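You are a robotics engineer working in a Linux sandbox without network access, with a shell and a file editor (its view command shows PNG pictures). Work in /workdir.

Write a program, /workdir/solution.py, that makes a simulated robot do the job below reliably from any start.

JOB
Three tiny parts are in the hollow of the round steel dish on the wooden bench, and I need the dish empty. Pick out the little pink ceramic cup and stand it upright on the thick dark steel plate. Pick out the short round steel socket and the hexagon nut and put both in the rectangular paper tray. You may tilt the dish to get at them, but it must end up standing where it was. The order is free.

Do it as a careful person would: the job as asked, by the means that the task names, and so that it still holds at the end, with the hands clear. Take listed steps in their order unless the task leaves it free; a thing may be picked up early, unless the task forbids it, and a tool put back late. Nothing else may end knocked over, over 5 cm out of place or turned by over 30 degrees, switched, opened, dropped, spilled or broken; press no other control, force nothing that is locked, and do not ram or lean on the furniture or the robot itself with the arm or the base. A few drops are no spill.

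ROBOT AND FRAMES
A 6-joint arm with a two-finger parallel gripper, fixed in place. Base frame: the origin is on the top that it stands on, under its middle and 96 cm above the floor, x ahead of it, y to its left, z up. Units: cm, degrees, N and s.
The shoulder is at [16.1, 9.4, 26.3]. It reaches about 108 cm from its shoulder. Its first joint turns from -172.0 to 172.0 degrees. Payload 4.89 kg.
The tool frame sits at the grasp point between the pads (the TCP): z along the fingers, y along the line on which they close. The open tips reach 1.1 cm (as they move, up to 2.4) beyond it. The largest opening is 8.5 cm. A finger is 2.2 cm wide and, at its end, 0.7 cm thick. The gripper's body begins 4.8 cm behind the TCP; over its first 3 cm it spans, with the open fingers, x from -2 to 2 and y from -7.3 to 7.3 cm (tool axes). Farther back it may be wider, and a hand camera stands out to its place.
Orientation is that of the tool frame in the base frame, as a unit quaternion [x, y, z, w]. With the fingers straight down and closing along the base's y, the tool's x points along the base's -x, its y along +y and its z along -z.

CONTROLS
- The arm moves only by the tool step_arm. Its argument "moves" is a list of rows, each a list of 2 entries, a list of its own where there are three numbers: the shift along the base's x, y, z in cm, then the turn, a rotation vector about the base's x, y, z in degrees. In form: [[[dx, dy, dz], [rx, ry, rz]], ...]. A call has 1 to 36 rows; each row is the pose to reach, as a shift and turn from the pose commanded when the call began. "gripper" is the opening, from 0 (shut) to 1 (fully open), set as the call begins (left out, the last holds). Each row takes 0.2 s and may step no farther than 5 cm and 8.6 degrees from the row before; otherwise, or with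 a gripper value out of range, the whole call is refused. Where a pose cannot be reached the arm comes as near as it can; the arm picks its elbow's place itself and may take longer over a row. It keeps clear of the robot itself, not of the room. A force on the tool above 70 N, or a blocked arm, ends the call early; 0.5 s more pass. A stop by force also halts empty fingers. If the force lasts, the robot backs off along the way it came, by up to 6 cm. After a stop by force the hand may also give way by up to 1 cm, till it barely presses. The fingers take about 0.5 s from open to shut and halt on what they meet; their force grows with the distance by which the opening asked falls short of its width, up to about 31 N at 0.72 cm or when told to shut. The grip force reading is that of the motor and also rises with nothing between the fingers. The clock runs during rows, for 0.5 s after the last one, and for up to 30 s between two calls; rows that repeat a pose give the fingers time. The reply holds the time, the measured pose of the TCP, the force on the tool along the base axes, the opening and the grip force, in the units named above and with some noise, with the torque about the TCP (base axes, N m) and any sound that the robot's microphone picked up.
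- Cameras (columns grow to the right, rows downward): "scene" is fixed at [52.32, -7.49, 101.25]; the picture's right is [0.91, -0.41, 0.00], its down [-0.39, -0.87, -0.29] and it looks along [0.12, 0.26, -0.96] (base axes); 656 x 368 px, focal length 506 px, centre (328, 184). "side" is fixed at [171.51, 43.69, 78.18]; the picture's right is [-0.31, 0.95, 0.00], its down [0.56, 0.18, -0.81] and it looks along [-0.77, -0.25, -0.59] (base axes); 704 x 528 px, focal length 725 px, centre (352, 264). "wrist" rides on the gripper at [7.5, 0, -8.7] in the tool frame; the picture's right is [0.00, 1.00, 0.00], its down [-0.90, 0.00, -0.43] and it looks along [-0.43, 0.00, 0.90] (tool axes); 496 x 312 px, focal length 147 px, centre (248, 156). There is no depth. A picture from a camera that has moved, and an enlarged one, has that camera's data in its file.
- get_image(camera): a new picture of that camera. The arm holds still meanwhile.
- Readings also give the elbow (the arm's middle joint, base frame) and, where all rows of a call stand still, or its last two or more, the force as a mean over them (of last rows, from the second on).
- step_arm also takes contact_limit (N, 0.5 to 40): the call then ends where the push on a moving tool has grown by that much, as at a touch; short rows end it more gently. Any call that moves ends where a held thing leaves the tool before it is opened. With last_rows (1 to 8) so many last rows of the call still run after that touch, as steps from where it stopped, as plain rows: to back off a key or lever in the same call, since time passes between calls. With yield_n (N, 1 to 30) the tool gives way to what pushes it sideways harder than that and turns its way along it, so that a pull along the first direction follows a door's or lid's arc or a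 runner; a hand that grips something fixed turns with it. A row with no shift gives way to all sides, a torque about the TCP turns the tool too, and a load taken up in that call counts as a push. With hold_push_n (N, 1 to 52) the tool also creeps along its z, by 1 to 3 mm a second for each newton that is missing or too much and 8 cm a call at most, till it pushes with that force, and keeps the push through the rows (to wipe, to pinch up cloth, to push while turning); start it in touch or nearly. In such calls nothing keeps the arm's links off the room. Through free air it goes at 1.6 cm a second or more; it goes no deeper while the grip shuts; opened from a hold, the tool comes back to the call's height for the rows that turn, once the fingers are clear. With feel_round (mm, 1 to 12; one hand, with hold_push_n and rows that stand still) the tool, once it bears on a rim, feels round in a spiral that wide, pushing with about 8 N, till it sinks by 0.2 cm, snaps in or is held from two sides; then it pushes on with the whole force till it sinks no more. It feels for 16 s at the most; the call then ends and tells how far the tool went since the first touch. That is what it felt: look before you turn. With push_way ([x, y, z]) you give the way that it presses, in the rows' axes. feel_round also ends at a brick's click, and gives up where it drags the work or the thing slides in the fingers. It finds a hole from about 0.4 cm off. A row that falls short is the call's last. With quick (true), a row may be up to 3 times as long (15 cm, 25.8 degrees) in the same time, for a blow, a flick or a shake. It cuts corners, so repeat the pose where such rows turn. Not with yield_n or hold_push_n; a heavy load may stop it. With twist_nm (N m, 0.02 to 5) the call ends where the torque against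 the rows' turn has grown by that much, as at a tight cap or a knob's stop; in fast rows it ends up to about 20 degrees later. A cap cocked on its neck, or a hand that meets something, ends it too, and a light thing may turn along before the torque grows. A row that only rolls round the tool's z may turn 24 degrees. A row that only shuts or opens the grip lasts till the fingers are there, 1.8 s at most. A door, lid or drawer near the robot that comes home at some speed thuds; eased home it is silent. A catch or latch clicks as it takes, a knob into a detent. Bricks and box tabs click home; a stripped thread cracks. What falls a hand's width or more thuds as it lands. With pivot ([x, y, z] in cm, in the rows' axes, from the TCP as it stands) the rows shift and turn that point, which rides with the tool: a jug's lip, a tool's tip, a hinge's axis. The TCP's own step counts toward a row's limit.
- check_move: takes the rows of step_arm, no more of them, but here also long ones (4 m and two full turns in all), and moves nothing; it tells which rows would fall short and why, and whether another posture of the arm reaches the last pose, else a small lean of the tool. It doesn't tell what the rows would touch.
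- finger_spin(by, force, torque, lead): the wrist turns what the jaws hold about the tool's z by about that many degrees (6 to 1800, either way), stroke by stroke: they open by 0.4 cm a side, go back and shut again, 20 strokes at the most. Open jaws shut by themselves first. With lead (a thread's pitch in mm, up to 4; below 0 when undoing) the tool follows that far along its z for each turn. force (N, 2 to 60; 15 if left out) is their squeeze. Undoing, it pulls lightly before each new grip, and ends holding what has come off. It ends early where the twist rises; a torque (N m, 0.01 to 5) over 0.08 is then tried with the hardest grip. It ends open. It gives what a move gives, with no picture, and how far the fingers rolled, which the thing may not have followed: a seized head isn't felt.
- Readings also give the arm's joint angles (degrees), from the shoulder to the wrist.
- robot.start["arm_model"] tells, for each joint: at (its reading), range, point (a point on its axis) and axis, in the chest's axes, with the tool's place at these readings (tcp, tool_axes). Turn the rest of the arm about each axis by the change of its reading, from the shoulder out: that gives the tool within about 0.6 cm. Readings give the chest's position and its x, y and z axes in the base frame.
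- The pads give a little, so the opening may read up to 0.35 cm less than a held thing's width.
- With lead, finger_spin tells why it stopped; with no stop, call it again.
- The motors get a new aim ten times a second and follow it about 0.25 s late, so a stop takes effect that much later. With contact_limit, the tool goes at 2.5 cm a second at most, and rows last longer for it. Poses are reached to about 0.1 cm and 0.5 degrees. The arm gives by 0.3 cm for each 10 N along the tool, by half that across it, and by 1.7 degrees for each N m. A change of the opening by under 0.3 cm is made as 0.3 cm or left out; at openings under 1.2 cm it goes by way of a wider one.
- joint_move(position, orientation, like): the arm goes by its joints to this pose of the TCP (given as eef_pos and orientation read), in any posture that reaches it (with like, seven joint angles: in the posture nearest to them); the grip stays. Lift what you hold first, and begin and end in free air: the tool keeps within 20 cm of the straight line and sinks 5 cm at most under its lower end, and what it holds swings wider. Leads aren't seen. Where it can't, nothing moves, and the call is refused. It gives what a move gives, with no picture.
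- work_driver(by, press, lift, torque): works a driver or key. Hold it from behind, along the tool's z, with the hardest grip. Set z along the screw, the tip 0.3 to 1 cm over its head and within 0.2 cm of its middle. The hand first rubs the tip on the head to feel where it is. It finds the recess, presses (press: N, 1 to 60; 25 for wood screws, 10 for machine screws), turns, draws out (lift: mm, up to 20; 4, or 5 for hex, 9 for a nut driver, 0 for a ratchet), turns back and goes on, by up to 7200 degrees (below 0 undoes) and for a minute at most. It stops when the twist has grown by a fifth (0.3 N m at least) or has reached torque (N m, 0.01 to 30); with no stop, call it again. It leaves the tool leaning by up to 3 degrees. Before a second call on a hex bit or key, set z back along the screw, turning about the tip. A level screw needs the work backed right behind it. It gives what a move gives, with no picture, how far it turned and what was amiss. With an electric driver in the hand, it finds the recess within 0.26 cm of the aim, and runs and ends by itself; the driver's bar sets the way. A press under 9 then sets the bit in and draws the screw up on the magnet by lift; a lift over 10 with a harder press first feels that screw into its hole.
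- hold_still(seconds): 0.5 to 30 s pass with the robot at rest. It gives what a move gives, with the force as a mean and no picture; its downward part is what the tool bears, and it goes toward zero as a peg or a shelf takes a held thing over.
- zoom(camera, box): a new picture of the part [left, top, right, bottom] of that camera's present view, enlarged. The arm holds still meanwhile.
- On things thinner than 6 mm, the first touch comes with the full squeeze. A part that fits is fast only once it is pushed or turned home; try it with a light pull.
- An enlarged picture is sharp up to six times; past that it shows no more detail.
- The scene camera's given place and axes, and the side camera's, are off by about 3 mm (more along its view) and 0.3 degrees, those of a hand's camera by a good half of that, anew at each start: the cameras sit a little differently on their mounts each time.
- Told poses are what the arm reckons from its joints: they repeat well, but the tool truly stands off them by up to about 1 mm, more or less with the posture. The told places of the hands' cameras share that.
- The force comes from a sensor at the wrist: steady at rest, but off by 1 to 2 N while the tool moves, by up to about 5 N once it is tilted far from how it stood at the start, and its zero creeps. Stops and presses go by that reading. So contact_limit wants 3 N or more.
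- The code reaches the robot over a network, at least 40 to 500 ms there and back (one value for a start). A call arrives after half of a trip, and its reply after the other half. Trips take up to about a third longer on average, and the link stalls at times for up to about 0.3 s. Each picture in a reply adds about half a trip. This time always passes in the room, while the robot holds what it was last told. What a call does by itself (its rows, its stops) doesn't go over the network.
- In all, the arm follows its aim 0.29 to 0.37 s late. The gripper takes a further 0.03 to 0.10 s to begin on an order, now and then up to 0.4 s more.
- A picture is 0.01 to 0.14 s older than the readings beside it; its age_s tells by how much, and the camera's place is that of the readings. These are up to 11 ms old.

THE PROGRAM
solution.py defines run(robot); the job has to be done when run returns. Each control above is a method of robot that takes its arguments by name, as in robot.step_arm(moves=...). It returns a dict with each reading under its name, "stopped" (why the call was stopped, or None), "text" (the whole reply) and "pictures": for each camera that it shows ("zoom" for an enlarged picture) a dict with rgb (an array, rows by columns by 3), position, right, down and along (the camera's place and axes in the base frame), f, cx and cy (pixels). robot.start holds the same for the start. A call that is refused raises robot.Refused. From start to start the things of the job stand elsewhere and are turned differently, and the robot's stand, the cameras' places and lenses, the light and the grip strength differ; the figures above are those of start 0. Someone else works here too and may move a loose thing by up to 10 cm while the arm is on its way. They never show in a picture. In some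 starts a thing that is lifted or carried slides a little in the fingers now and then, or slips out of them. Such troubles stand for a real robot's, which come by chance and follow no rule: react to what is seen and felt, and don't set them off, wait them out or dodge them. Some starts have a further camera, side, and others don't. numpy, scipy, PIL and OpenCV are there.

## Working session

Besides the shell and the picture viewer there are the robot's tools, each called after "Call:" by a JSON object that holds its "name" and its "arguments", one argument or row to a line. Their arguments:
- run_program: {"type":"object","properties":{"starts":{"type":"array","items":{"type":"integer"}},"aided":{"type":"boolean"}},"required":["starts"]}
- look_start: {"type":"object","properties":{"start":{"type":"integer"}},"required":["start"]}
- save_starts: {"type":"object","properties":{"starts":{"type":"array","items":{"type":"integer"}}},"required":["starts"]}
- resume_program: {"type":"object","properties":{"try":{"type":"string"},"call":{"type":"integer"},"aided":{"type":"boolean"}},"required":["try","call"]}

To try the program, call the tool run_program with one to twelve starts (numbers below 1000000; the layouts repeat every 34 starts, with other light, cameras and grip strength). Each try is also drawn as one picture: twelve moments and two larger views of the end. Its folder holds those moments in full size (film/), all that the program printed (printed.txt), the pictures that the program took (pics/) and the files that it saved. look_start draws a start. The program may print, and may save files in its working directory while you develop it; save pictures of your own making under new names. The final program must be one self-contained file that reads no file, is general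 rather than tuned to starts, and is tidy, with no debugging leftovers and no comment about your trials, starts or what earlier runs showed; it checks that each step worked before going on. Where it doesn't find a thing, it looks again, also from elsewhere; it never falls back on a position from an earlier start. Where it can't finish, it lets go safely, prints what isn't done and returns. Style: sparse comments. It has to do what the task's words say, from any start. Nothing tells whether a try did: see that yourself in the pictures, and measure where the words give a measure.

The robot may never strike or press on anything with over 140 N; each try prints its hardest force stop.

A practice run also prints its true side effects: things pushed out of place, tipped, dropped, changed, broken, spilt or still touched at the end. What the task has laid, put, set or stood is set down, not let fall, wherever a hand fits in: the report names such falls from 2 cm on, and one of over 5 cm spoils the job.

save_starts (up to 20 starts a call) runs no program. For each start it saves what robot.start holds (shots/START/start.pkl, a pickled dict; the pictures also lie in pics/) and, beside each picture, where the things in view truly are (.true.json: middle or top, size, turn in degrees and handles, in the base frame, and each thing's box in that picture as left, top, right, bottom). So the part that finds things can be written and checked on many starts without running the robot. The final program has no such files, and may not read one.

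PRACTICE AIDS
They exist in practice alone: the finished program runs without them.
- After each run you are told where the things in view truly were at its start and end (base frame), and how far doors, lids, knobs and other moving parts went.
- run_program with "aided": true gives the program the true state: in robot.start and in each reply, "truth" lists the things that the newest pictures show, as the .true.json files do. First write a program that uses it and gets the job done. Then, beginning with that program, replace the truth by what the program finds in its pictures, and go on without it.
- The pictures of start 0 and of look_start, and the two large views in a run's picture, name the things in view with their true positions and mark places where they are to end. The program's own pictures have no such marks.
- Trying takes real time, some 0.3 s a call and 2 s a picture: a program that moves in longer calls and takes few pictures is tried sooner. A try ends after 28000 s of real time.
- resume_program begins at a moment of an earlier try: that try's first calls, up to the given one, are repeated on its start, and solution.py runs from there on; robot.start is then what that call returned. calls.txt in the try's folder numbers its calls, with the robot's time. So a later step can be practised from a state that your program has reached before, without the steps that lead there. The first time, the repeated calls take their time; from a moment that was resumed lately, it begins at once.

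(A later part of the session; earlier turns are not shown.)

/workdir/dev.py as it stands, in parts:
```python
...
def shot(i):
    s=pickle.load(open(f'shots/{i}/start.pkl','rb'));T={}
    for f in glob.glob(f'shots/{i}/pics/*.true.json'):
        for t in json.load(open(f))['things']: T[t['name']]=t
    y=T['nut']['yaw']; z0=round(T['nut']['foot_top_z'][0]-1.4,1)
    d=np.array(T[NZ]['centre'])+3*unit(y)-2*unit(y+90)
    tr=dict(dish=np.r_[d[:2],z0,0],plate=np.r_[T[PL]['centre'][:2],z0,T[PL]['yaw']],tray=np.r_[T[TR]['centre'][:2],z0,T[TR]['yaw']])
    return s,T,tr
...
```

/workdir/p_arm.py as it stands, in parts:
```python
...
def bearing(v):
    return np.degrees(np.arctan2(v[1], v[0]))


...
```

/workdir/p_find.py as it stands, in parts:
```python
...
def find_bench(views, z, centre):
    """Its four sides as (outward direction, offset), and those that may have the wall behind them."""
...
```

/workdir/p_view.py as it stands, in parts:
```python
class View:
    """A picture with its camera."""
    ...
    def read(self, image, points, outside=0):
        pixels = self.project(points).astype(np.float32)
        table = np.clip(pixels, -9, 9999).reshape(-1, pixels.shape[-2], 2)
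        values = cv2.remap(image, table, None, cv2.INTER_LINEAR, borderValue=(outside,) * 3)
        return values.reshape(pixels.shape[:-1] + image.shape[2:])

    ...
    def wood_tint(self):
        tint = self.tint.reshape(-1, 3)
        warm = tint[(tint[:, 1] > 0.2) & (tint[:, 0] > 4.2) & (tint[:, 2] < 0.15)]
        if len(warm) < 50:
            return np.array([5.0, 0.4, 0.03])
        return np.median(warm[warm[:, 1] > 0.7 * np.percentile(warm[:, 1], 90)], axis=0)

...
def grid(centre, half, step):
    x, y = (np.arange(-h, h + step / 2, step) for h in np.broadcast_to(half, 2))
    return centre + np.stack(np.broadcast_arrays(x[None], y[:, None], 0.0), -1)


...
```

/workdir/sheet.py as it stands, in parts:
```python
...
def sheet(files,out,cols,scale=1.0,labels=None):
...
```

```bash
cd /workdir && ls && cat p_arm.py && cat p_view.py
```

```text
aided.py
dev.py
geo.py
kin.py
p_arm.py
p_find.py
p_view.py
pics
runs
sheet.py
shots
showlog.py
solution.py
start0
summ.py
t1.py
t2.py
t_aid.py
tmp
import itertools
from dataclasses import dataclass
from functools import cached_property

import cv2
import numpy as np
from scipy import ndimage, optimize
from scipy.spatial.transform import Rotation

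UP = np.array([0.0, 0.0, 1.0])
FULL_OPEN = 8.5
TIP = 2.4
LENS = np.array([7.5, 0.0, -8.7])


class Trouble(Exception):
    """A step that did not work."""


def wrap(angle, period=360):
    return (angle + period / 2) % period - period / 2


def unit(angle):
    a = np.radians(angle)
    return np.stack([np.cos(a), np.sin(a), 0 * a], -1)


def bearing(v):
    return np.degrees(np.arctan2(v[1], v[0]))


def flat_distance(a, b):
    return np.hypot(a[0] - b[0], a[1] - b[1])


def tool_axes(angles):
    """Angles are heading, pitch and roll; at zero the fingers point down."""
    return Rotation.from_euler("ZYX", np.multiply(angles, [1, -1, 1]), degrees=True).as_matrix() * [-1, 1, -1]


def raised(pose, z):
    return np.r_[pose[:2], z, pose[3:]]


class Arm:
    """Kinematics and moves. A pose is x, y, z, heading, pitch, roll."""

    def __init__(self, robot):
        self.robot, self.state = robot, robot.start
        model, chest = robot.start["arm_model"], np.array(robot.start["chest position"])
        self.used = np.linalg.norm(model["axis"], axis=1) > 0.5
        self.at, self.limits, self.axes = (np.array(model[k])[self.used] for k in ("at", "range", "axis"))
        self.points = np.array(model["point"])[self.used] + chest
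        self.tcp, self.tool = model["tcp"] + chest, np.array(model["tool_axes"]).T
        self.hub = self.points[0] * [1, 1, 0]

    @property
    def rotation(self):
        return Rotation.from_quat(self.state["orientation"]).as_matrix()

    @property
    def pose(self):
        angles = Rotation.from_matrix(self.rotation * [-1, 1, -1]).as_euler("ZYX", degrees=True)
        return np.r_[self.state["eef_pos"], angles * [1, -1, 1]]

    @property
    def width(self):
        return self.state["grip_width"]

    def azimuth(self, point):
        return bearing(point[:2] - self.hub[:2])

    def forward(self, joints):
        turn, shift, points, axes = np.eye(3), np.zeros(3), [], []
        steps = Rotation.from_rotvec(self.axes * (joints - self.at)[:, None], degrees=True).as_matrix()
        for point, axis, step in zip(self.points, self.axes, steps):
            points.append(turn @ point + shift)
            axes.append(turn @ axis)
            shift, turn = shift + turn @ (point - step @ point), turn @ step
        return turn @ self.tcp + shift, turn @ self.tool, np.array(points), np.array(axes)

    def reaches(self, pose):
        """Whether the pose can be had elbow up, well inside the joints' ranges."""
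        base, goal = self.azimuth(pose) - 12, tool_axes(pose[3:])
        joints = np.array([base, 30, 90, 120, 90, wrap(base - pose[3])])
        for _ in range(30):
            tcp, tool, points, axes = self.forward(joints)
            error = np.r_[pose[:3] - tcp, 30 * Rotation.from_matrix(goal @ tool.T).as_rotvec()]
            if np.linalg.norm(error) < 0.03:
                return 14 < joints[2] < 156.5 and abs(joints[5]) < 165
            jacobian = np.r_[np.cross(axes, tcp - points).T, 30 * axes.T]
            step = np.linalg.solve(jacobian.T @ jacobian + 2 * np.eye(6), jacobian.T @ error)
            joints = np.clip(joints + np.degrees(step * min(1, 0.5 / abs(step).max())), *self.limits.T)
        return False

    def path(self, start, end, stride):
        """Poses along an arc round the first joint, eased at both ends."""
        a, b = (np.array([flat_distance(p, self.hub), self.azimuth(p), p[2],
                          wrap(p[3] - self.azimuth(p) + 12) - 12, p[4], p[5]]) for p in (start, end))
        d = b - a
        length = np.linalg.norm([d[0], np.radians(d[1]) * max(a[0], b[0]), d[2]])
        turn = np.linalg.norm([d[1] + d[3], d[4], d[5]])
        count = int(np.ceil(1.25 * max(length / stride, turn / 7, 0.1)))
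        u = np.arange(1, count + 1) / count
        steps = a + d * (u - 0.04 * np.sin(2 * np.pi * u))[:, None]
        return [np.r_[self.hub + r * unit(az) + z * UP, az + h, p, q] for r, az, z, h, p, q in steps]

    def rows(self, poses):
        here, back = self.pose[:3], self.rotation.T
        return [[(p[:3] - here).tolist(), Rotation.from_matrix(tool_axes(p[3:]) @ back).as_rotvec(degrees=True).tolist()]
                for p in poses]

    def can_pass(self, *poses):
        route = [p for a, b in zip((self.pose,) + poses, poses) for p in self.path(a, b, 12)]
        picks = np.unique(np.linspace(0, len(route) - 1, 36).round().astype(int))
        try:
            return "fall short" not in self.robot.check_move(moves=self.rows([route[k] for k in picks]))["text"]
        except self.robot.Refused:
            return False

    def move(self, pose, stride=3.5, **options):
        """True if the move ran to its end."""
        route = self.path(self.pose, pose, stride)
        for k in range(0, len(route), 34):
            rows = self.rows(route[k:k + 34])
            self.state = self.robot.step_arm(moves=rows + rows[-1:], **options)
            if self.state["stopped"]:
                return False
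            if "out of reach" in self.state["text"]:
                self.rest()
                return False
        return True

    def rest(self, **options):
        self.state = self.robot.step_arm(moves=[[[0, 0, 0], [0, 0, 0]]] * 2, **options)

    def grip(self, width):
        self.rest(gripper=float(np.clip(width / FULL_OPEN, 0, 1)))


def hand_points(width):
    """Points on the outline of the hand at this opening, in the tool frame."""
    a = width / 2
    back = np.sqrt(5.7 ** 2 - (a - 0.5) ** 2) - 5.7
    knuckle, outer = np.array([a + 3.4, -2.7 + back]), np.array([6.4 + 0.11 * width, -7.3])
    slabs = [(1.1, a + y, z + back) for y in (0, 0.7) for z in (2.3, 1.2, 0, -1.4)]
    slabs += [(0.75, a + 1.4, z + back) for z in (1.75, 0.6, -0.8)]
    slabs += [(1.4, a + 1.6, -1.9 + back), (0.7, a + 3.0, -2.1 + back), (1.8, a + 1.3, -4), (2, 2, -4.8), (2, 4, -8)]
    slabs += [(0.8, *(knuckle + k * (outer - knuckle))) for k in (0, 0.25, 0.5, 0.75, 1)]
    points = [(i * x, j * y, z) for x, y, z in slabs for i in (-1, 0, 1) for j in (-1, 1)]
    points += [(x, y, z) for x, z in ((-5.5, -8.3), (-5.5, -12), (6.4, -9.4), (8.6, -8.4), (9.9, -10.7))
               for y in (-2, 0, 2)]
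    points += [(*(r * unit(k)[:2]), z) for r, z in ((3.9, -10), (3.9, -15), (4.6, -21)) for k in range(0, 360, 45)]
    return np.array(points)


class View:
    """A picture with its camera."""

    def __init__(self, picture):
        self.rgb = np.asarray(picture["rgb"], np.float32)
        self.eye = np.array(picture["position"], float)
        self.axes = np.array([picture[k] for k in ("right", "down", "along")], float)
        self.f, self.centre = float(picture["f"]), np.array([picture["cx"], picture["cy"]]) - 0.5
        self.size = np.array(self.rgb.shape[1::-1])
        self.fields = {}

    def project(self, points):
        local = (points - self.eye) @ self.axes.T
        return self.centre + self.f * local[..., :2] / np.maximum(local[..., 2:], 1e-3)

    def cast(self, pixels, z):
        rays = (np.asarray(pixels) - self.centre) / self.f @ self.axes[:2] + self.axes[2]
        return self.eye + rays * (z - self.eye[2]) / np.minimum(rays[..., 2:], -1e-3)

    def scale(self, point):
        """Pixels to the centimetre at this point."""
        return self.f / max((point[:3] - self.eye) @ self.axes[2], 1)

    def shows(self, points):
        pixels = self.project(points)
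        return ((pixels >= 0) & (pixels <= self.size - 1)).all(-1)

    def read(self, image, points, outside=0):
        pixels = self.project(points).astype(np.float32)
        table = np.clip(pixels, -9, 9999).reshape(-1, pixels.shape[-2], 2)
        values = cv2.remap(image, table, None, cv2.INTER_LINEAR, borderValue=(outside,) * 3)
        return values.reshape(pixels.shape[:-1] + image.shape[2:])

    @cached_property
    def tint(self):
        """Log brightness, warmth (red over blue) and rosiness (red and blue over green)."""
        r, g, b = np.log(cv2.GaussianBlur(self.rgb, (0, 0), 0.7) + 12).transpose(2, 0, 1)
        return np.dstack([(r + g + b) / 3, r - b, 0.6 * r + 0.4 * b - g])

    @cached_property
    def wood_tint(self):
        tint = self.tint.reshape(-1, 3)
        warm = tint[(tint[:, 1] > 0.2) & (tint[:, 0] > 4.2) & (tint[:, 2] < 0.15)]
        if len(warm) < 50:
            return np.array([5.0, 0.4, 0.03])
        return np.median(warm[warm[:, 1] > 0.7 * np.percentile(warm[:, 1], 90)], axis=0)

    @cached_property
    def wood(self):
        """From 0 for grey, dark or coloured things to 1 for the bench top."""
        light, warmth, rose = (self.tint - self.wood_tint).transpose(2, 0, 1)
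        cues = [(warmth + 0.24) / 0.14, (light + 1.0) / 0.3, (0.2 - rose) / 0.08]
        return np.clip(np.min(cues, axis=0), 0, 1).astype(np.float32)

    def edges(self, blur):
        """Sharp edges as doubled angles, blurred by so many pixels."""
        blur = 0 if blur < 0.6 else 2 ** (round(2 * np.log2(blur)) / 2)
        if 0 not in self.fields:
            image = self.tint * np.float32([1, 1.5, 2.5])
            gx, gy = (cv2.Sobel(image, cv2.CV_32F, k, 1 - k) / 8 for k in (1, 0))
            energy = (gx * gx + gy * gy).sum(2)
            floor = 6 * np.percentile(energy, 30) + 1e-4
            field = np.dstack([(gx * gx - gy * gy).sum(2), (2 * gx * gy).sum(2)])
            self.fields[0] = field / (energy + 0.6 * cv2.GaussianBlur(energy, (0, 0), 3) + floor)[..., None]
        if blur not in self.fields:
            self.fields[blur] = cv2.GaussianBlur(self.fields[0], (0, 0), blur)
        return self.fields[blur]

    def support(self, outline, blur, shifts=np.zeros((1, 3))):
        """How well edges of the picture follow an outline, for each shift of it."""
        points, tangents = outline
        along = self.project(points + 0.01 * tangents) - self.project(points)
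        doubled = 2 * np.arctan2(along[:, 1], along[:, 0])
        field = self.read(self.edges(blur * self.scale(points.mean(0))), points + shifts[:, None])
        return -(field[..., 0] @ np.cos(doubled) + field[..., 1] @ np.sin(doubled)) / len(points)


def grid(centre, half, step):
    x, y = (np.arange(-h, h + step / 2, step) for h in np.broadcast_to(half, 2))
    return centre + np.stack(np.broadcast_arrays(x[None], y[:, None], 0.0), -1)


def joined(*outlines):
    return tuple(np.concatenate(column) for column in zip(*outlines))


def circle(centre, radius, count):
    angles = np.arange(count) * 360 / count
    return centre + radius * unit(angles), unit(angles + 90)


def line(a, b, count):
    return np.linspace(a, b, count), np.tile((b - a) / np.linalg.norm(b - a), (count, 1))


def rectangle(centre, yaw, half, corner):
    sides = []
    for k in range(4):
        middle = centre + half[k % 2] * unit(yaw + 90 * k)
        reach = (half[1 - k % 2] - corner) * unit(yaw + 90 * k + 90)
        sides.append(line(middle - reach, middle + reach, int(6 * half[1 - k % 2])))
    return joined(*sides)
```

```bash
cd /workdir && cat p_find.py && cat t_aid.py && cat dev.py && cat t2.py && cat sheet.py
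```

```text
DISH_FLOOR, DISH_RIM = (6.2, 1.4), (7.38, 4.2)
PLATE_HALF, PLATE_TOP = (8.0, 4.5), 1.2
TRAY_HALF, TRAY_TOP, TRAY_FLOOR = (6.5, 5.0), 5.0, 0.4
JUG_FOOT, JUG_RIM = (5.0, 0.0), (5.9, 14.5)


def holder_outline(kind, place):
    """A place is x, y, the height of the bench and the turn."""
    foot, yaw = place[:3], place[3]
    if kind == "dish":
        return joined(*(circle(foot + z * UP, r, 80) for r, z in (DISH_FLOOR, DISH_RIM)))
    if kind == "plate":
        return rectangle(foot + PLATE_TOP * UP, yaw, PLATE_HALF, 0.1)
    return rectangle(foot + TRAY_TOP * UP, yaw, np.subtract(TRAY_HALF, 0.1), 1.0)


def beyond(kind, points, place):
    """How far points lie outside a holder's rim, seen from above."""
    d = points - place[:3]
    if kind == "dish":
        return np.hypot(d[..., 0], d[..., 1]) - DISH_RIM[0]
    half = PLATE_HALF if kind == "plate" else TRAY_HALF
    return np.maximum(abs(d @ unit(place[3])) - half[0], abs(d @ unit(place[3] + 90)) - half[1])


def climb(score, start, steps):
    """A nearby maximum of score over the entries whose step is not zero."""
    free = np.diag(steps)[np.flatnonzero(steps)]
    simplex = np.r_[np.zeros((1, len(free))), np.eye(len(free))]
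    best = optimize.minimize(lambda u: -score(start + u @ free), simplex[0], method="Nelder-Mead",
                             options=dict(initial_simplex=simplex, xatol=0.04, fatol=1e-3, maxfev=150))
    return -best.fun, start + best.x @ free


def peaks(scores, count, spacing):
    tops = np.flatnonzero(scores == ndimage.maximum_filter(scores, spacing))
    return [np.unravel_index(k, scores.shape) for k in tops[np.argsort(-scores.flat[tops])[:count]]]


def fit_holder(kind, views, place, free_height=False, blurs=(0.5, 0.2, 0.06)):
    for blur in blurs:
        steps = (blur + 0.05) * np.array([1, 1, 3 * free_height, 8 * (kind != "dish")])
        score, place = climb(lambda p: np.mean([v.support(holder_outline(kind, p), blur)[0] for v in views]),
                             place, steps)
    return score, place


def find_holder(kind, views, centre, half, heights):
    """The best match as (score, place), from gaps of its shape in the wood."""
    top = {"dish": DISH_RIM[1], "plate": PLATE_TOP, "tray": TRAY_TOP}[kind]
    patch, guesses = grid(np.zeros(3), 10.4, 0.4), []
    for z in heights:
        cells = grid(np.r_[centre[:2], z + top], half + 10, 0.4)
        wood = np.mean([v.read(v.wood, cells, 0.5) for v in views], axis=0)
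        for yaw in [0] if kind == "dish" else range(0, 180, 9):
            out = beyond(kind, patch, np.array([0, 0, 0, yaw]))
            ring, inside = abs(out - 1) < 0.7, abs(out + 1.3) < 1
            match = cv2.filter2D(wood, -1, np.float32(ring / ring.sum() - inside / inside.sum()))
            guesses += [(match[k], np.r_[cells[k][:2], z, yaw]) for k in peaks(match, 4, 25)]
    guesses.sort(key=lambda g: -g[0])
    fits, tried = [(0.0, guesses[0][1])], []
    for match, place in guesses:
        if match > 0.35 and len(tried) < 5 and all(flat_distance(place, p) > 5 for p in tried):
            tried.append(place)
            score, place = fit_holder(kind, views, place, len(heights) > 1)
            fits.append((score * (0.5 + 0.5 * match), place))
    return max(fits, key=lambda f: f[0])


def find_bench(views, z, centre):
    """Its four sides as (outward direction, offset), and those that may have the wall behind them."""
    cells = grid(np.r_[centre[:2], z], 80, 0.4)
    tops, borders, holes = [], [], []
    for view in views:
        seen = ndimage.binary_erosion(view.shows(cells), iterations=2)
        wood = view.read(view.wood, cells) > 0.5
        labels, count = ndimage.label(ndimage.binary_opening(wood, iterations=3))
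        if not count:
            continue
        top = ndimage.binary_fill_holes(labels == 1 + np.bincount(labels.flat)[1:].argmax())
        tops.append(cells[top])
        borders.append(cells[top & seen & ~ndimage.binary_erosion(top)])
        dark = top & ~wood & (view.read(view.tint, cells)[..., 0] < view.wood_tint[0] - 0.5)
        _, _, stats, middles = cv2.connectedComponentsWithStats(dark.astype(np.uint8))
        holes += [cells[int(m[1]), int(m[0])] for s, m in zip(stats, middles) if s[4] > 7 and max(s[2:4]) < 8]
    top, border = np.concatenate(tops), np.concatenate(borders)
    yaw = max(np.arange(0, 180, 0.5), key=lambda a: np.histogram(border @ unit(a), 500, (-200, 200))[0].max())
    sides = [(n, np.percentile(top @ n, 99.9)) for n in unit(yaw + np.arange(0, 360, 90))]
    # The dog holes run along the front edge.
    counts = [sum(3 < offset - hole @ n < 8 for hole in holes) for n, offset in sides]
    front = int(np.argmax(counts))
    return sides, [sides[front - 2]] if counts[front] >= 2 else sides

import pickle
LOG=[];OUT=open('trace.txt','w')
NZ='ceramic nozzle'; PL='thick steel plate'; TR='paper tray'; DI='steel parts dish'
class Spy:
    def __init__(s,r): s.r=r; s.start=r.start; s.Refused=r.Refused; s.T={t['name']:t for t in r.start['truth']}; s.held=None; s.tag=''; s.rel=None
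    def __getattr__(s,n):
        def f(**kw):
            r=getattr(s.r,n)(**kw)
            for t in r.get('truth',[]):
                o=s.T.get(t['name'])
                if o and 'size' in t and t['name']!=s.held and np.linalg.norm(np.array(o['centre'])-t['centre'])>.4:
                    m=f"MOVED {t['name']} {o['centre']} -> {t['centre']} tilt {t['tilt']} during {s.tag} tcp {r.get('eef_pos')}"; print(m); print(m,file=OUT)
                s.T[t['name']]=t
            if n=='step_arm':
                rel=None
                if s.held:
                    rel=Rotation.from_quat(r['orientation']).inv().apply(np.array(s.T[s.held]['centre'])-r['eef_pos']).round(2)
                    if s.rel is not None and np.linalg.norm(rel-s.rel)>.25: print('SLIDE',s.held,s.tag,s.rel,rel,'at',s.T[s.held]['centre'],'tilt',s.T[s.held]['tilt'],'w',r['grip_width'],'tcp',r['eef_pos'],(r['stopped'] or '')[:70])
                s.rel=rel
                print(r['time'],s.tag,r['eef_pos'],r['force'],r['grip_width'],r['grip_force'],r['stopped'],[l for l in r['text'].split('\n')[11:] if 'chest' not in l and 'joints allow' not in l and 'stopped' not in l],rel,s.held and s.T[s.held]['tilt'],file=OUT)
            if r.get('pictures'): LOG.append(dict(tag=s.tag,pics=r['pictures'],truth=dict(s.T),pose=s.arm.pose,width=s.arm.width))
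            return r
        return f
def run(robot):
    s=Spy(robot); a=s.arm=Arm(s)
    try: job(a,s)
    except Trouble as e: print('TROUBLE',e)
    finally: pickle.dump(LOG,open('log.pkl','wb')); OUT.close()
def job(a,s):
    T=s.T; C=lambda n: np.array(T[n]['centre'])
    z0=T['nut']['foot_top_z'][0]-1.4
    yaw=T['nut']['yaw']; dish0=C(NZ)+3*unit(yaw)-2*unit(yaw+90)
    dish=lambda: np.r_[(C(DI) if DI in T else dish0)[:2],z0+2.5]
    def ground(P,g,skip):
        h=np.zeros(len(P)); rho=np.hypot(*(P-dish())[:,:2].T)
        h=np.where(rho<7.5+g,np.interp(rho+g,[6.1,7.1],[1.4,4.2]),h)
        d=P-C(TR);y=T[TR]['yaw'];e=np.maximum(abs(d@unit(y))-6.5,abs(d@unit(y+90))-5)
        h=np.maximum(h,np.where(e<g,np.interp(e+g,[-1.3,-.35],[.4,5]),0))
        for n in (NZ,'socket','nut'):
            if n!=skip: h=np.maximum(h,np.where(np.hypot(*(P-C(n))[:,:2].T)<.95+g,T[n]['foot_top_z'][1]-z0,0))
        return z0+h
    def room(p,w,skip):
        P=p[:3]+hand_points(w)@tool_axes(p[3:]).T
        return next((g for g in (.9,.7,.5,.35,.2,.1,0) if (P[:,2]>ground(P,g,skip)).all()),-1)
    def zoom(tag,P,r,cam='wrist'):
        s.tag=tag
        if cam=='wrist':
            R=a.rotation; c=dict(position=a.pose[:3]+R@LENS,right=R[:,1],down=R@[-.903,0,-.43],along=R@[-.43,0,.903],f=146.6,cx=248,cy=156)
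        else: c=s.start['pictures'][cam]
        d=np.array(P)-c['position']; w=d@c['along']; u,v=c['cx']+c['f']*(d@c['right'])/w,c['cy']+c['f']*(d@c['down'])/w; h=c['f']*r/w
        H,W=s.start['pictures'][cam]['rgb'].shape[:2]
        try: s.zoom(camera=cam,box=[int(max(0,u-h)),int(max(0,v-h)),int(min(W,u+h)),int(min(H,v+h))])
        except s.Refused as e: print('refused',e)
    def view(tag,P,side,r=10):
        az=a.azimuth(P); s.tag='to '+tag
        for b,t in [(b,t) for b in (4,7,10,13,16,19,22,1,-2) for t in (0,10,20,30,-10)]:
            lens=np.r_[(P-b*unit(az)+side*unit(az+90))[:2],z0+22]
            p=np.r_[lens-tool_axes([az,t,0])@LENS,az,t,0]
            if abs(np.degrees(np.arctan2(b,20))-t-10)<14 and a.reaches(p) and a.can_pass(p): break
        else: raise Trouble('no view')
        a.move(p); zoom(tag,P,r)
    def best(opts,hover):
        for k,(c,p) in enumerate(sorted(opts,key=lambda o:o[0])):
            if a.reaches(p) and a.reaches(raised(p,hover)) and a.can_pass(raised(p,hover),p): print('pose',p.round(1),round(c,2),k,file=OUT); return p
        raise Trouble('no pose')
    def spots():
        c=C(PL); y=T[PL]['yaw']
        return [(abs(u)*.05,c+u*unit(y)+v*unit(y+90)+.6*UP) for u in np.linspace(-5.5,5.5,7) for v in (-2.4,2.4)]
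    if a.pose[2]<z0+22: a.move(raised(a.pose,z0+22))
    az=a.azimuth(dish()); a.move(np.r_[(a.hub+min(80,flat_distance(dish(),a.hub))*unit(az))[:2],z0+26,az,0,0],gripper=1)
    s.tag='high'; s.get_image(camera='wrist')
    hover=z0+10.5
    for name in [NZ,'socket','nut']:
      for attempt in range(4):
        view('dishA',dish(),-4); view('dishB',dish(),4)
        c=C(name); foot=T[name]['foot_top_z'][0]
        if T[name]['tilt']>30 or flat_distance(c,dish())>7:
            view('lostA',c,-4,8); view('lostB',c,4,8); s.tag='lost'; s.get_image(camera='scene')
            print('LOST',name,T[name]['centre'],T[name]['tilt'],'rho',flat_distance(c,dish()).round(1)); break
        pitches=(0,8,16)
        if name==NZ: pitches=[next((t for t in range(0,41,5) if any(a.reaches(np.r_[sp[:2],z0+4.5,a.azimuth(sp),t,0]) for k,sp in spots() if k<.2 or t>25)),40)]
        opts=[]
        for t in pitches:
            for h in a.azimuth(c)+np.arange(-120,121,10):
                R=tool_axes([h,t,0])
                p=np.r_[c[:2],foot+2.3]-R[:,2] if name==NZ else np.r_[c[:2],foot+(.6 if name=='socket' else .2)+1.1*np.sin(np.radians(t))]-R[:,2]*2.4
                p=np.r_[p,h,t,0]; opts.append((abs(wrap(h-a.azimuth(c)))*.002+t*.02-room(p,3.2,name),p))
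        p=best(opts,hover); s.tag='to hover'
        a.move(raised(p,hover),gripper=3.2/8.5); s.tag='to low'
        a.move(raised(p,p[2]+4.6 if name==NZ else foot+6),2); zoom('hover_'+name,c,3.5)
        if flat_distance(c,C(name))>.5: a.move(raised(p,hover),gripper=1); continue
        s.tag='down'; a.move(p,1,contact_limit=4); s.tag='shut'; a.grip(0)
        if a.width<1: a.grip(3.2); a.move(raised(p,hover)); a.grip(8.5); continue
        s.held=name; s.tag='grasped'; a.rest(); zoom('grasp_'+name,a.pose[:3]+a.rotation[:,2],3.5); s.tag='lift'
        lost=lambda: a.width<1
        a.move(raised(p,hover),1.5); zoom('held_'+name,a.pose[:3]+a.rotation[:,2],3.5)
        if not lost():
            t=p[4]
            if name==NZ:
                opts=[(k+abs(dh)*.01,np.r_[sp+2.3*UP-tool_axes([a.azimuth(sp)+dh,t,0])[:,2],a.azimuth(sp)+dh,t,0]) for k,sp in spots() for dh in (0,-20,20)]
            else:
                y=T[TR]['yaw'];opts=[]
                for u,v,dh,l in itertools.product((-1,0,1),(-1.7,1.7),range(0,360,30),(0,10,18)):
                    sp=np.r_[(C(TR)+u*unit(y)+v*unit(y+90))[:2],z0+(1 if name=='socket' else .65)+l*.03]; h=y+dh; e=np.radians(h-a.azimuth(sp))
                    ang=[h,t-l*np.cos(e),l*np.sin(e)]; q=np.r_[sp-tool_axes(ang)[:,2]*2.4,ang]
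                    opts.append((l*.03+abs(wrap(h-a.azimuth(sp)))*.002-room(q,2.8,name),q))
            q=best(opts,hover); s.tag='carry'
            if name==NZ and flat_distance(q,a.hub)<40 and flat_distance(p,q)>30: a.move(raised(p,z0+20)); a.move(raised(q,z0+20))
            if not lost(): a.move(raised(q,hover))
            zoom('at_'+name,C(PL if name==NZ else TR),10); zoom('held2_'+name,a.pose[:3]+a.rotation[:,2],3.5)
        if not lost(): s.tag='lower'; a.move(raised(q,q[2]+1.5),1.5)
        if not lost(): s.tag='touch'; a.move(raised(q,q[2]-.3),.3,contact_limit=3); zoom('set_'+name,C(PL if name==NZ else TR),10)
        if lost():
            a.rest(); s.held=None; a.move(raised(a.pose,hover)); a.grip(8.5); continue
        s.tag='open'; a.grip(2.8); s.held=None; s.tag='leave'
        a.move(raised(a.pose,z0+12),1.5); a.grip(8.5)
        view('afterA_'+name,C(PL if name==NZ else TR),-3); view('afterB_'+name,C(PL if name==NZ else TR),3)
        if name==NZ and flat_distance(q,a.hub)<40 and flat_distance(p,q)>30: a.move(raised(a.pose,z0+20)); a.move(raised(p,z0+20))
        break
    view('dish_end',dish(),0); s.tag='end'; s.get_image(camera='scene')
import pickle,glob,json,os,time
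import numpy as np
for f in ('p_arm.py','p_view.py','p_find.py'):
    if os.path.exists(f): exec(compile(open(f).read(),f,'exec'))
from sheet import sheet
NZ='ceramic nozzle'; PL='thick steel plate'; TR='paper tray'; DI='steel parts dish'
def shot(i):
    s=pickle.load(open(f'shots/{i}/start.pkl','rb'));T={}
    for f in glob.glob(f'shots/{i}/pics/*.true.json'):
        for t in json.load(open(f))['things']: T[t['name']]=t
    y=T['nut']['yaw']; z0=round(T['nut']['foot_top_z'][0]-1.4,1)
    d=np.array(T[NZ]['centre'])+3*unit(y)-2*unit(y+90)
    tr=dict(dish=np.r_[d[:2],z0,0],plate=np.r_[T[PL]['centre'][:2],z0,T[PL]['yaw']],tray=np.r_[T[TR]['centre'][:2],z0,T[TR]['yaw']])
    return s,T,tr
def logs(pat):
    for f in sorted(glob.glob(f'runs/{pat}/log.pkl')):
        L=pickle.load(open(f,'rb')); i=int(f.split('start')[1].split('/')[0])
        for e in L: e['view']=View(list(e['pics'].values())[0])
        yield i,L
def bgr(v): return np.ascontiguousarray(v.rgb[...,::-1]).clip(0,255).astype(np.uint8)
def gray(a): return cv2.cvtColor((np.clip(a,0,1)*255).astype(np.uint8),cv2.COLOR_GRAY2BGR)
from dev import *
import sys
for i in [int(x) for x in sys.argv[1].split(',')] if len(sys.argv)>1 else sorted(int(x) for x in os.listdir('shots')):
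    s,T,tr=shot(i); v=View(s['pictures']['scene']); t0=time.time(); c=v.cast(v.centre,0)
    sc,d=find_holder('dish',[v],c,70,range(-20,13,4)); out='%d dish %.2f %s'%(i,sc,(d-tr['dish'])[:3].round(1))
    for k in ('plate','tray'):
        sc,p=find_holder(k,[v],d,70,[d[2]]); e=p-tr[k]; out+=' %s %.2f %.1f %.0f'%(k,sc,np.hypot(*e[:2]),wrap(e[3],180))
    sides,walls=find_bench([v],d[2],d)
    print(out,'wall',[(round(bearing(n)),round(o,1)) for n,o in walls],'%.1fs'%(time.time()-t0))
import sys,cv2,numpy as np,os
def sheet(files,out,cols,scale=1.0,labels=None):
    ims=[]
    for k,f in enumerate(files):
        im=cv2.imread(f) if isinstance(f,str) else f
        im=cv2.resize(im,None,fx=scale,fy=scale,interpolation=cv2.INTER_AREA if scale<1 else cv2.INTER_CUBIC)
        im=np.ascontiguousarray(im)
        if labels: cv2.putText(im,str(labels[k]),(4,16),0,0.55,(0,255,255),2)
        ims.append(im)
    h=max(i.shape[0] for i in ims); w=max(i.shape[1] for i in ims)
    rows=(len(ims)+cols-1)//cols
    S=np.zeros((rows*h,cols*w,3),np.uint8)
    for k,im in enumerate(ims):
        S[k//cols*h:k//cols*h+im.shape[0],k%cols*w:k%cols*w+im.shape[1]]=im
    cv2.imwrite(out,S)
if __name__=='__main__':
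    cam=sys.argv[1]; ids=sys.argv[2].split(',')
    sheet([f'shots/{i}/pics/000_{cam}.png' for i in ids],'tmp/s.png',int(sys.argv[3]),float(sys.argv[4]),ids)
```

View /workdir/start0/pics/000_scene.png

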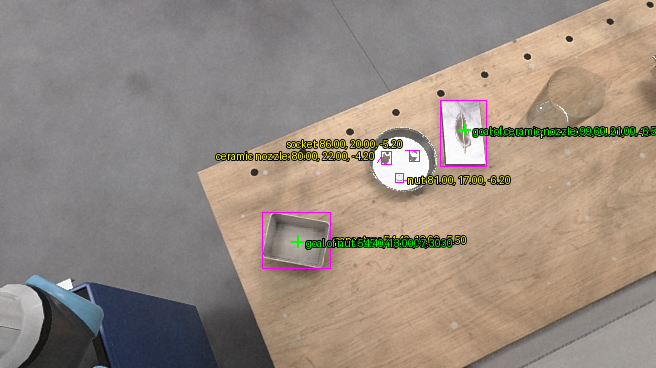

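```bash
cd /workdir && python sheet.py scene 2,3,4,8,10,11,16,21,31 3 0.8
```

```text
(no output)
```

View /workdir/tmp/s.png

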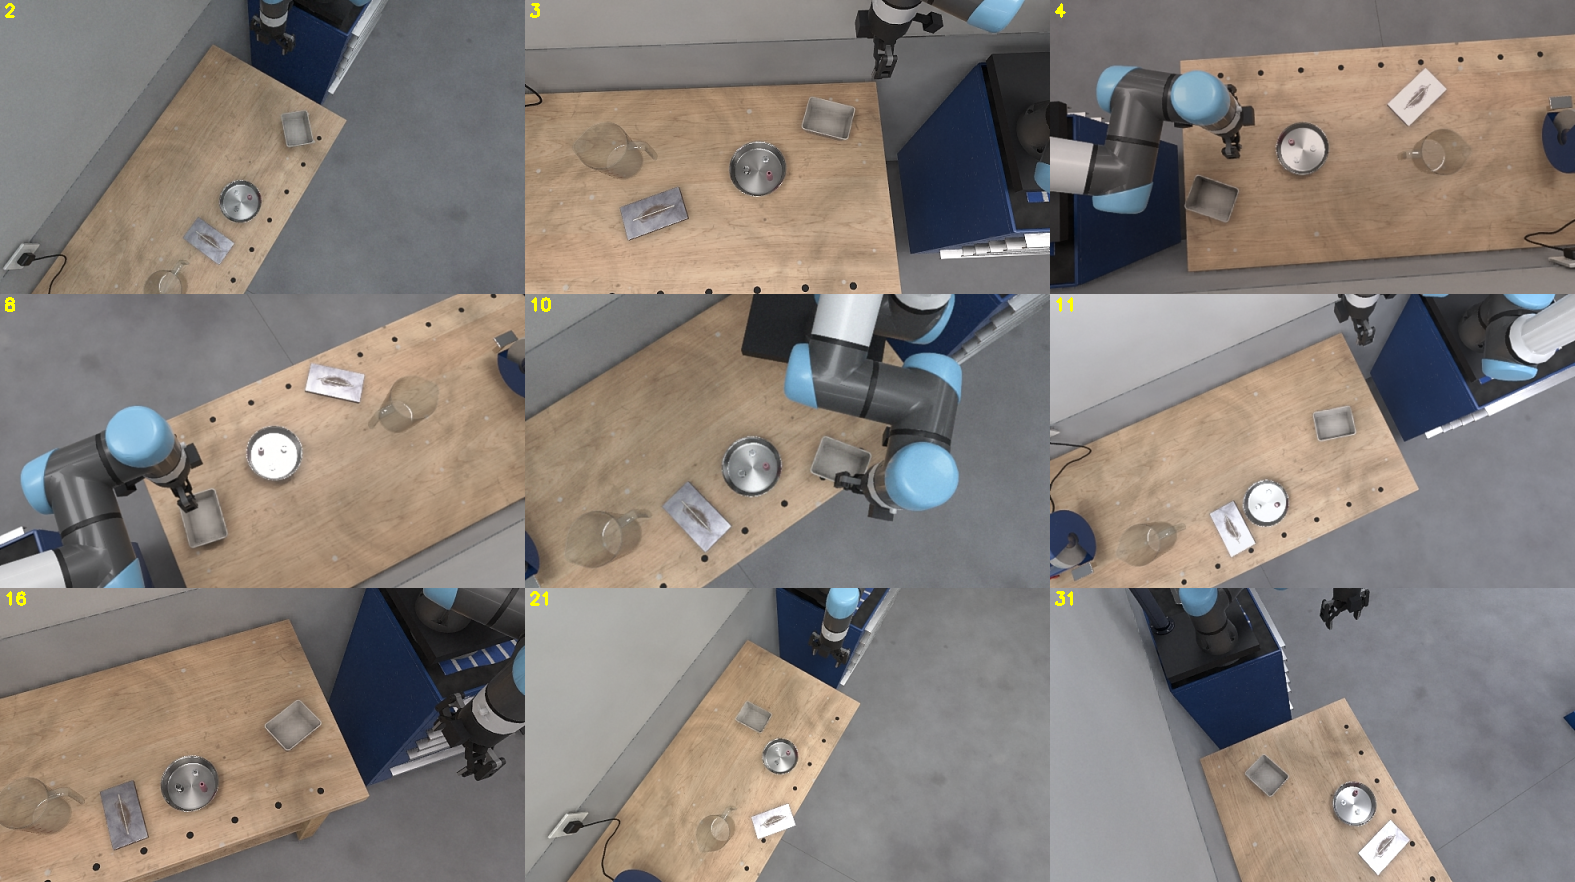

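```bash
cd /workdir && cat > t3.py <<'EOF'
from dev import *
ims=[]
for i in (2,3,4,8,10,16):
    s,T,tr=shot(i); v=View(s['pictures']['scene']); z=tr['dish'][2]
    cells = grid(np.r_[tr['dish'][:2], z], 80, 0.4)
    wood = v.read(v.wood, cells) > 0.5
    labels, count = ndimage.label(ndimage.binary_opening(wood, iterations=3))
    top = ndimage.binary_fill_holes(labels == 1 + np.bincount(labels.flat)[1:].argmax())
    dark = top & ~wood & (v.read(v.tint, cells)[..., 0] < v.wood_tint[0] - 0.5)
    _, _, stats, middles = cv2.connectedComponentsWithStats(dark.astype(np.uint8))
    print(i,[tuple(s[2:]) for s in stats[1:]][:20])
    im=np.dstack([top*120,wood*120,dark*255]).astype(np.uint8); ims.append(im)
    sides,w=find_bench([v],z,tr['dish']); print([(round(bearing(n)),round(o,1)) for n,o in sides],len(w))
sheet(ims,'tmp/s.png',3,1)
EOF
python t3.py
```

```text
2 [(np.int32(10), np.int32(3), np.int32(10)), (np.int32(7), np.int32(1), np.int32(7)), (np.int32(8), np.int32(2), np.int32(8)), (np.int32(1), np.int32(1), np.int32(1)), (np.int32(6), np.int32(3), np.int32(11)), (np.int32(1), np.int32(1), np.int32(1)), (np.int32(4), np.int32(8), np.int32(17)), (np.int32(2), np.int32(5), np.int32(8)), (np.int32(16), np.int32(13), np.int32(27)), (np.int32(1), np.int32(1), np.int32(1)), (np.int32(2), np.int32(2), np.int32(2)), (np.int32(1), np.int32(1), np.int32(1)), (np.int32(2), np.int32(1), np.int32(2)), (np.int32(1), np.int32(1), np.int32(1)), (np.int32(3), np.int32(3), np.int32(7)), (np.int32(3), np.int32(3), np.int32(7)), (np.int32(3), np.int32(3), np.int32(7)), (np.int32(3), np.int32(3), np.int32(7)), (np.int32(3), np.int32(3), np.int32(7)), (np.int32(3), np.int32(3), np.int32(7))]
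[(90, np.float64(33.0)), (180, np.float64(-40.1)), (-90, np.float64(29.0)), (0, np.float64(149.7))] 4
3 [(np.int32(1), np.int32(1), np.int32(1)), (np.int32(3), np.int32(1), np.int32(3)), (np.int32(9), np.int32(27), np.int32(77)), (np.int32(4), np.int32(2), np.int32(5)), (np.int32(12), np.int32(25), np.int32(76)), (np.int32(1), np.int32(2), np.int32(2)), (np.int32(2), np.int32(2), np.int32(2)), (np.int32(1), np.int32(2), np.int32(2)), (np.int32(1), np.int32(1), np.int32(1)), (np.int32(1), np.int32(1), np.int32(1)), (np.int32(2), np.int32(2), np.int32(2)), (np.int32(2), np.int32(1), np.int32(2)), (np.int32(1), np.int32(1), np.int32(1)), (np.int32(4), np.int32(2), np.int32(4))]
[(90, np.float64(33.8)), (180, np.float64(-40.6)), (-90, np.float64(25.0)), (0, np.float64(141.4))] 4
4 [(np.int32(5), np.int32(1), np.int32(5)), (np.int32(15), np.int32(6), np.int32(16)), (np.int32(1), np.int32(1), np.int32(1)), (np.int32(7), np.int32(6), np.int32(8)), (np.int32(35), np.int32(25), np.int32(112)), (np.int32(3), np.int32(4), np.int32(6)), (np.int32(3), np.int32(3), np.int32(7)), (np.int32(3), np.int32(3), np.int32(7)), (np.int32(3), np.int32(3), np.int32(7)), (np.int32(3), np.int32(3), np.int32(7)), (np.int32(3), np.int32(3), np.int32(7)), (np.int32(3), np.int32(3), np.int32(7)), (np.int32(3), np.int32(3), np.int32(7)), (np.int32(3), np.int32(2), np.int32(6))]
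[(90, np.float64(27.9)), (180, np.float64(-39.8)), (-90, np.float64(34.1)), (0, np.float64(154.6))] 4
8 [(np.int32(3), np.int32(3), np.int32(7)), (np.int32(3), np.int32(3), np.int32(6)), (np.int32(2), np.int32(3), np.int32(6)), (np.int32(3), np.int32(3), np.int32(7)), (np.int32(3), np.int32(3), np.int32(8)), (np.int32(3), np.int32(2), np.int32(6)), (np.int32(3), np.int32(2), np.int32(6))]
[(90, np.float64(38.2)), (180, np.float64(-39.4)), (-90, np.float64(23.8)), (0, np.float64(154.6))] 4
10 [(np.int32(3), np.int32(3), np.int32(9)), (np.int32(9), np.int32(3), np.int32(18)), (np.int32(8), np.int32(25), np.int32(44)), (np.int32(1), np.int32(2), np.int32(2)), (np.int32(3), np.int32(3), np.int32(7)), (np.int32(6), np.int32(8), np.int32(23)), (np.int32(2), np.int32(2), np.int32(2)), (np.int32(7), np.int32(4), np.int32(7)), (np.int32(8), np.int32(4), np.int32(14)), (np.int32(1), np.int32(1), np.int32(1)), (np.int32(3), np.int32(3), np.int32(7))]
[(44, np.float64(38.3)), (134, np.float64(-5.9)), (-136, np.float64(23.8)), (-45, np.float64(98.0))] 4
16 [(np.int32(6), np.int32(5), np.int32(19)), (np.int32(9), np.int32(10), np.int32(38)), (np.int32(10), np.int32(22), np.int32(59)), (np.int32(3), np.int32(2), np.int32(6)), (np.int32(3), np.int32(8), np.int32(9)), (np.int32(1), np.int32(1), np.int32(1)), (np.int32(2), np.int32(2), np.int32(3)), (np.int32(3), np.int32(4), np.int32(4)), (np.int32(1), np.int32(1), np.int32(1)), (np.int32(1), np.int32(1), np.int32(1)), (np.int32(4), np.int32(4), np.int32(12)), (np.int32(4), np.int32(4), np.int32(13)), (np.int32(4), np.int32(4), np.int32(11)), (np.int32(4), np.int32(4), np.int32(11)), (np.int32(4), np.int32(3), np.int32(10)), (np.int32(3), np.int32(3), np.int32(9))]
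[(90, np.float64(40.8)), (180, np.float64(-40.2)), (-90, np.float64(24.8)), (0, np.float64(133.8))] 4
```

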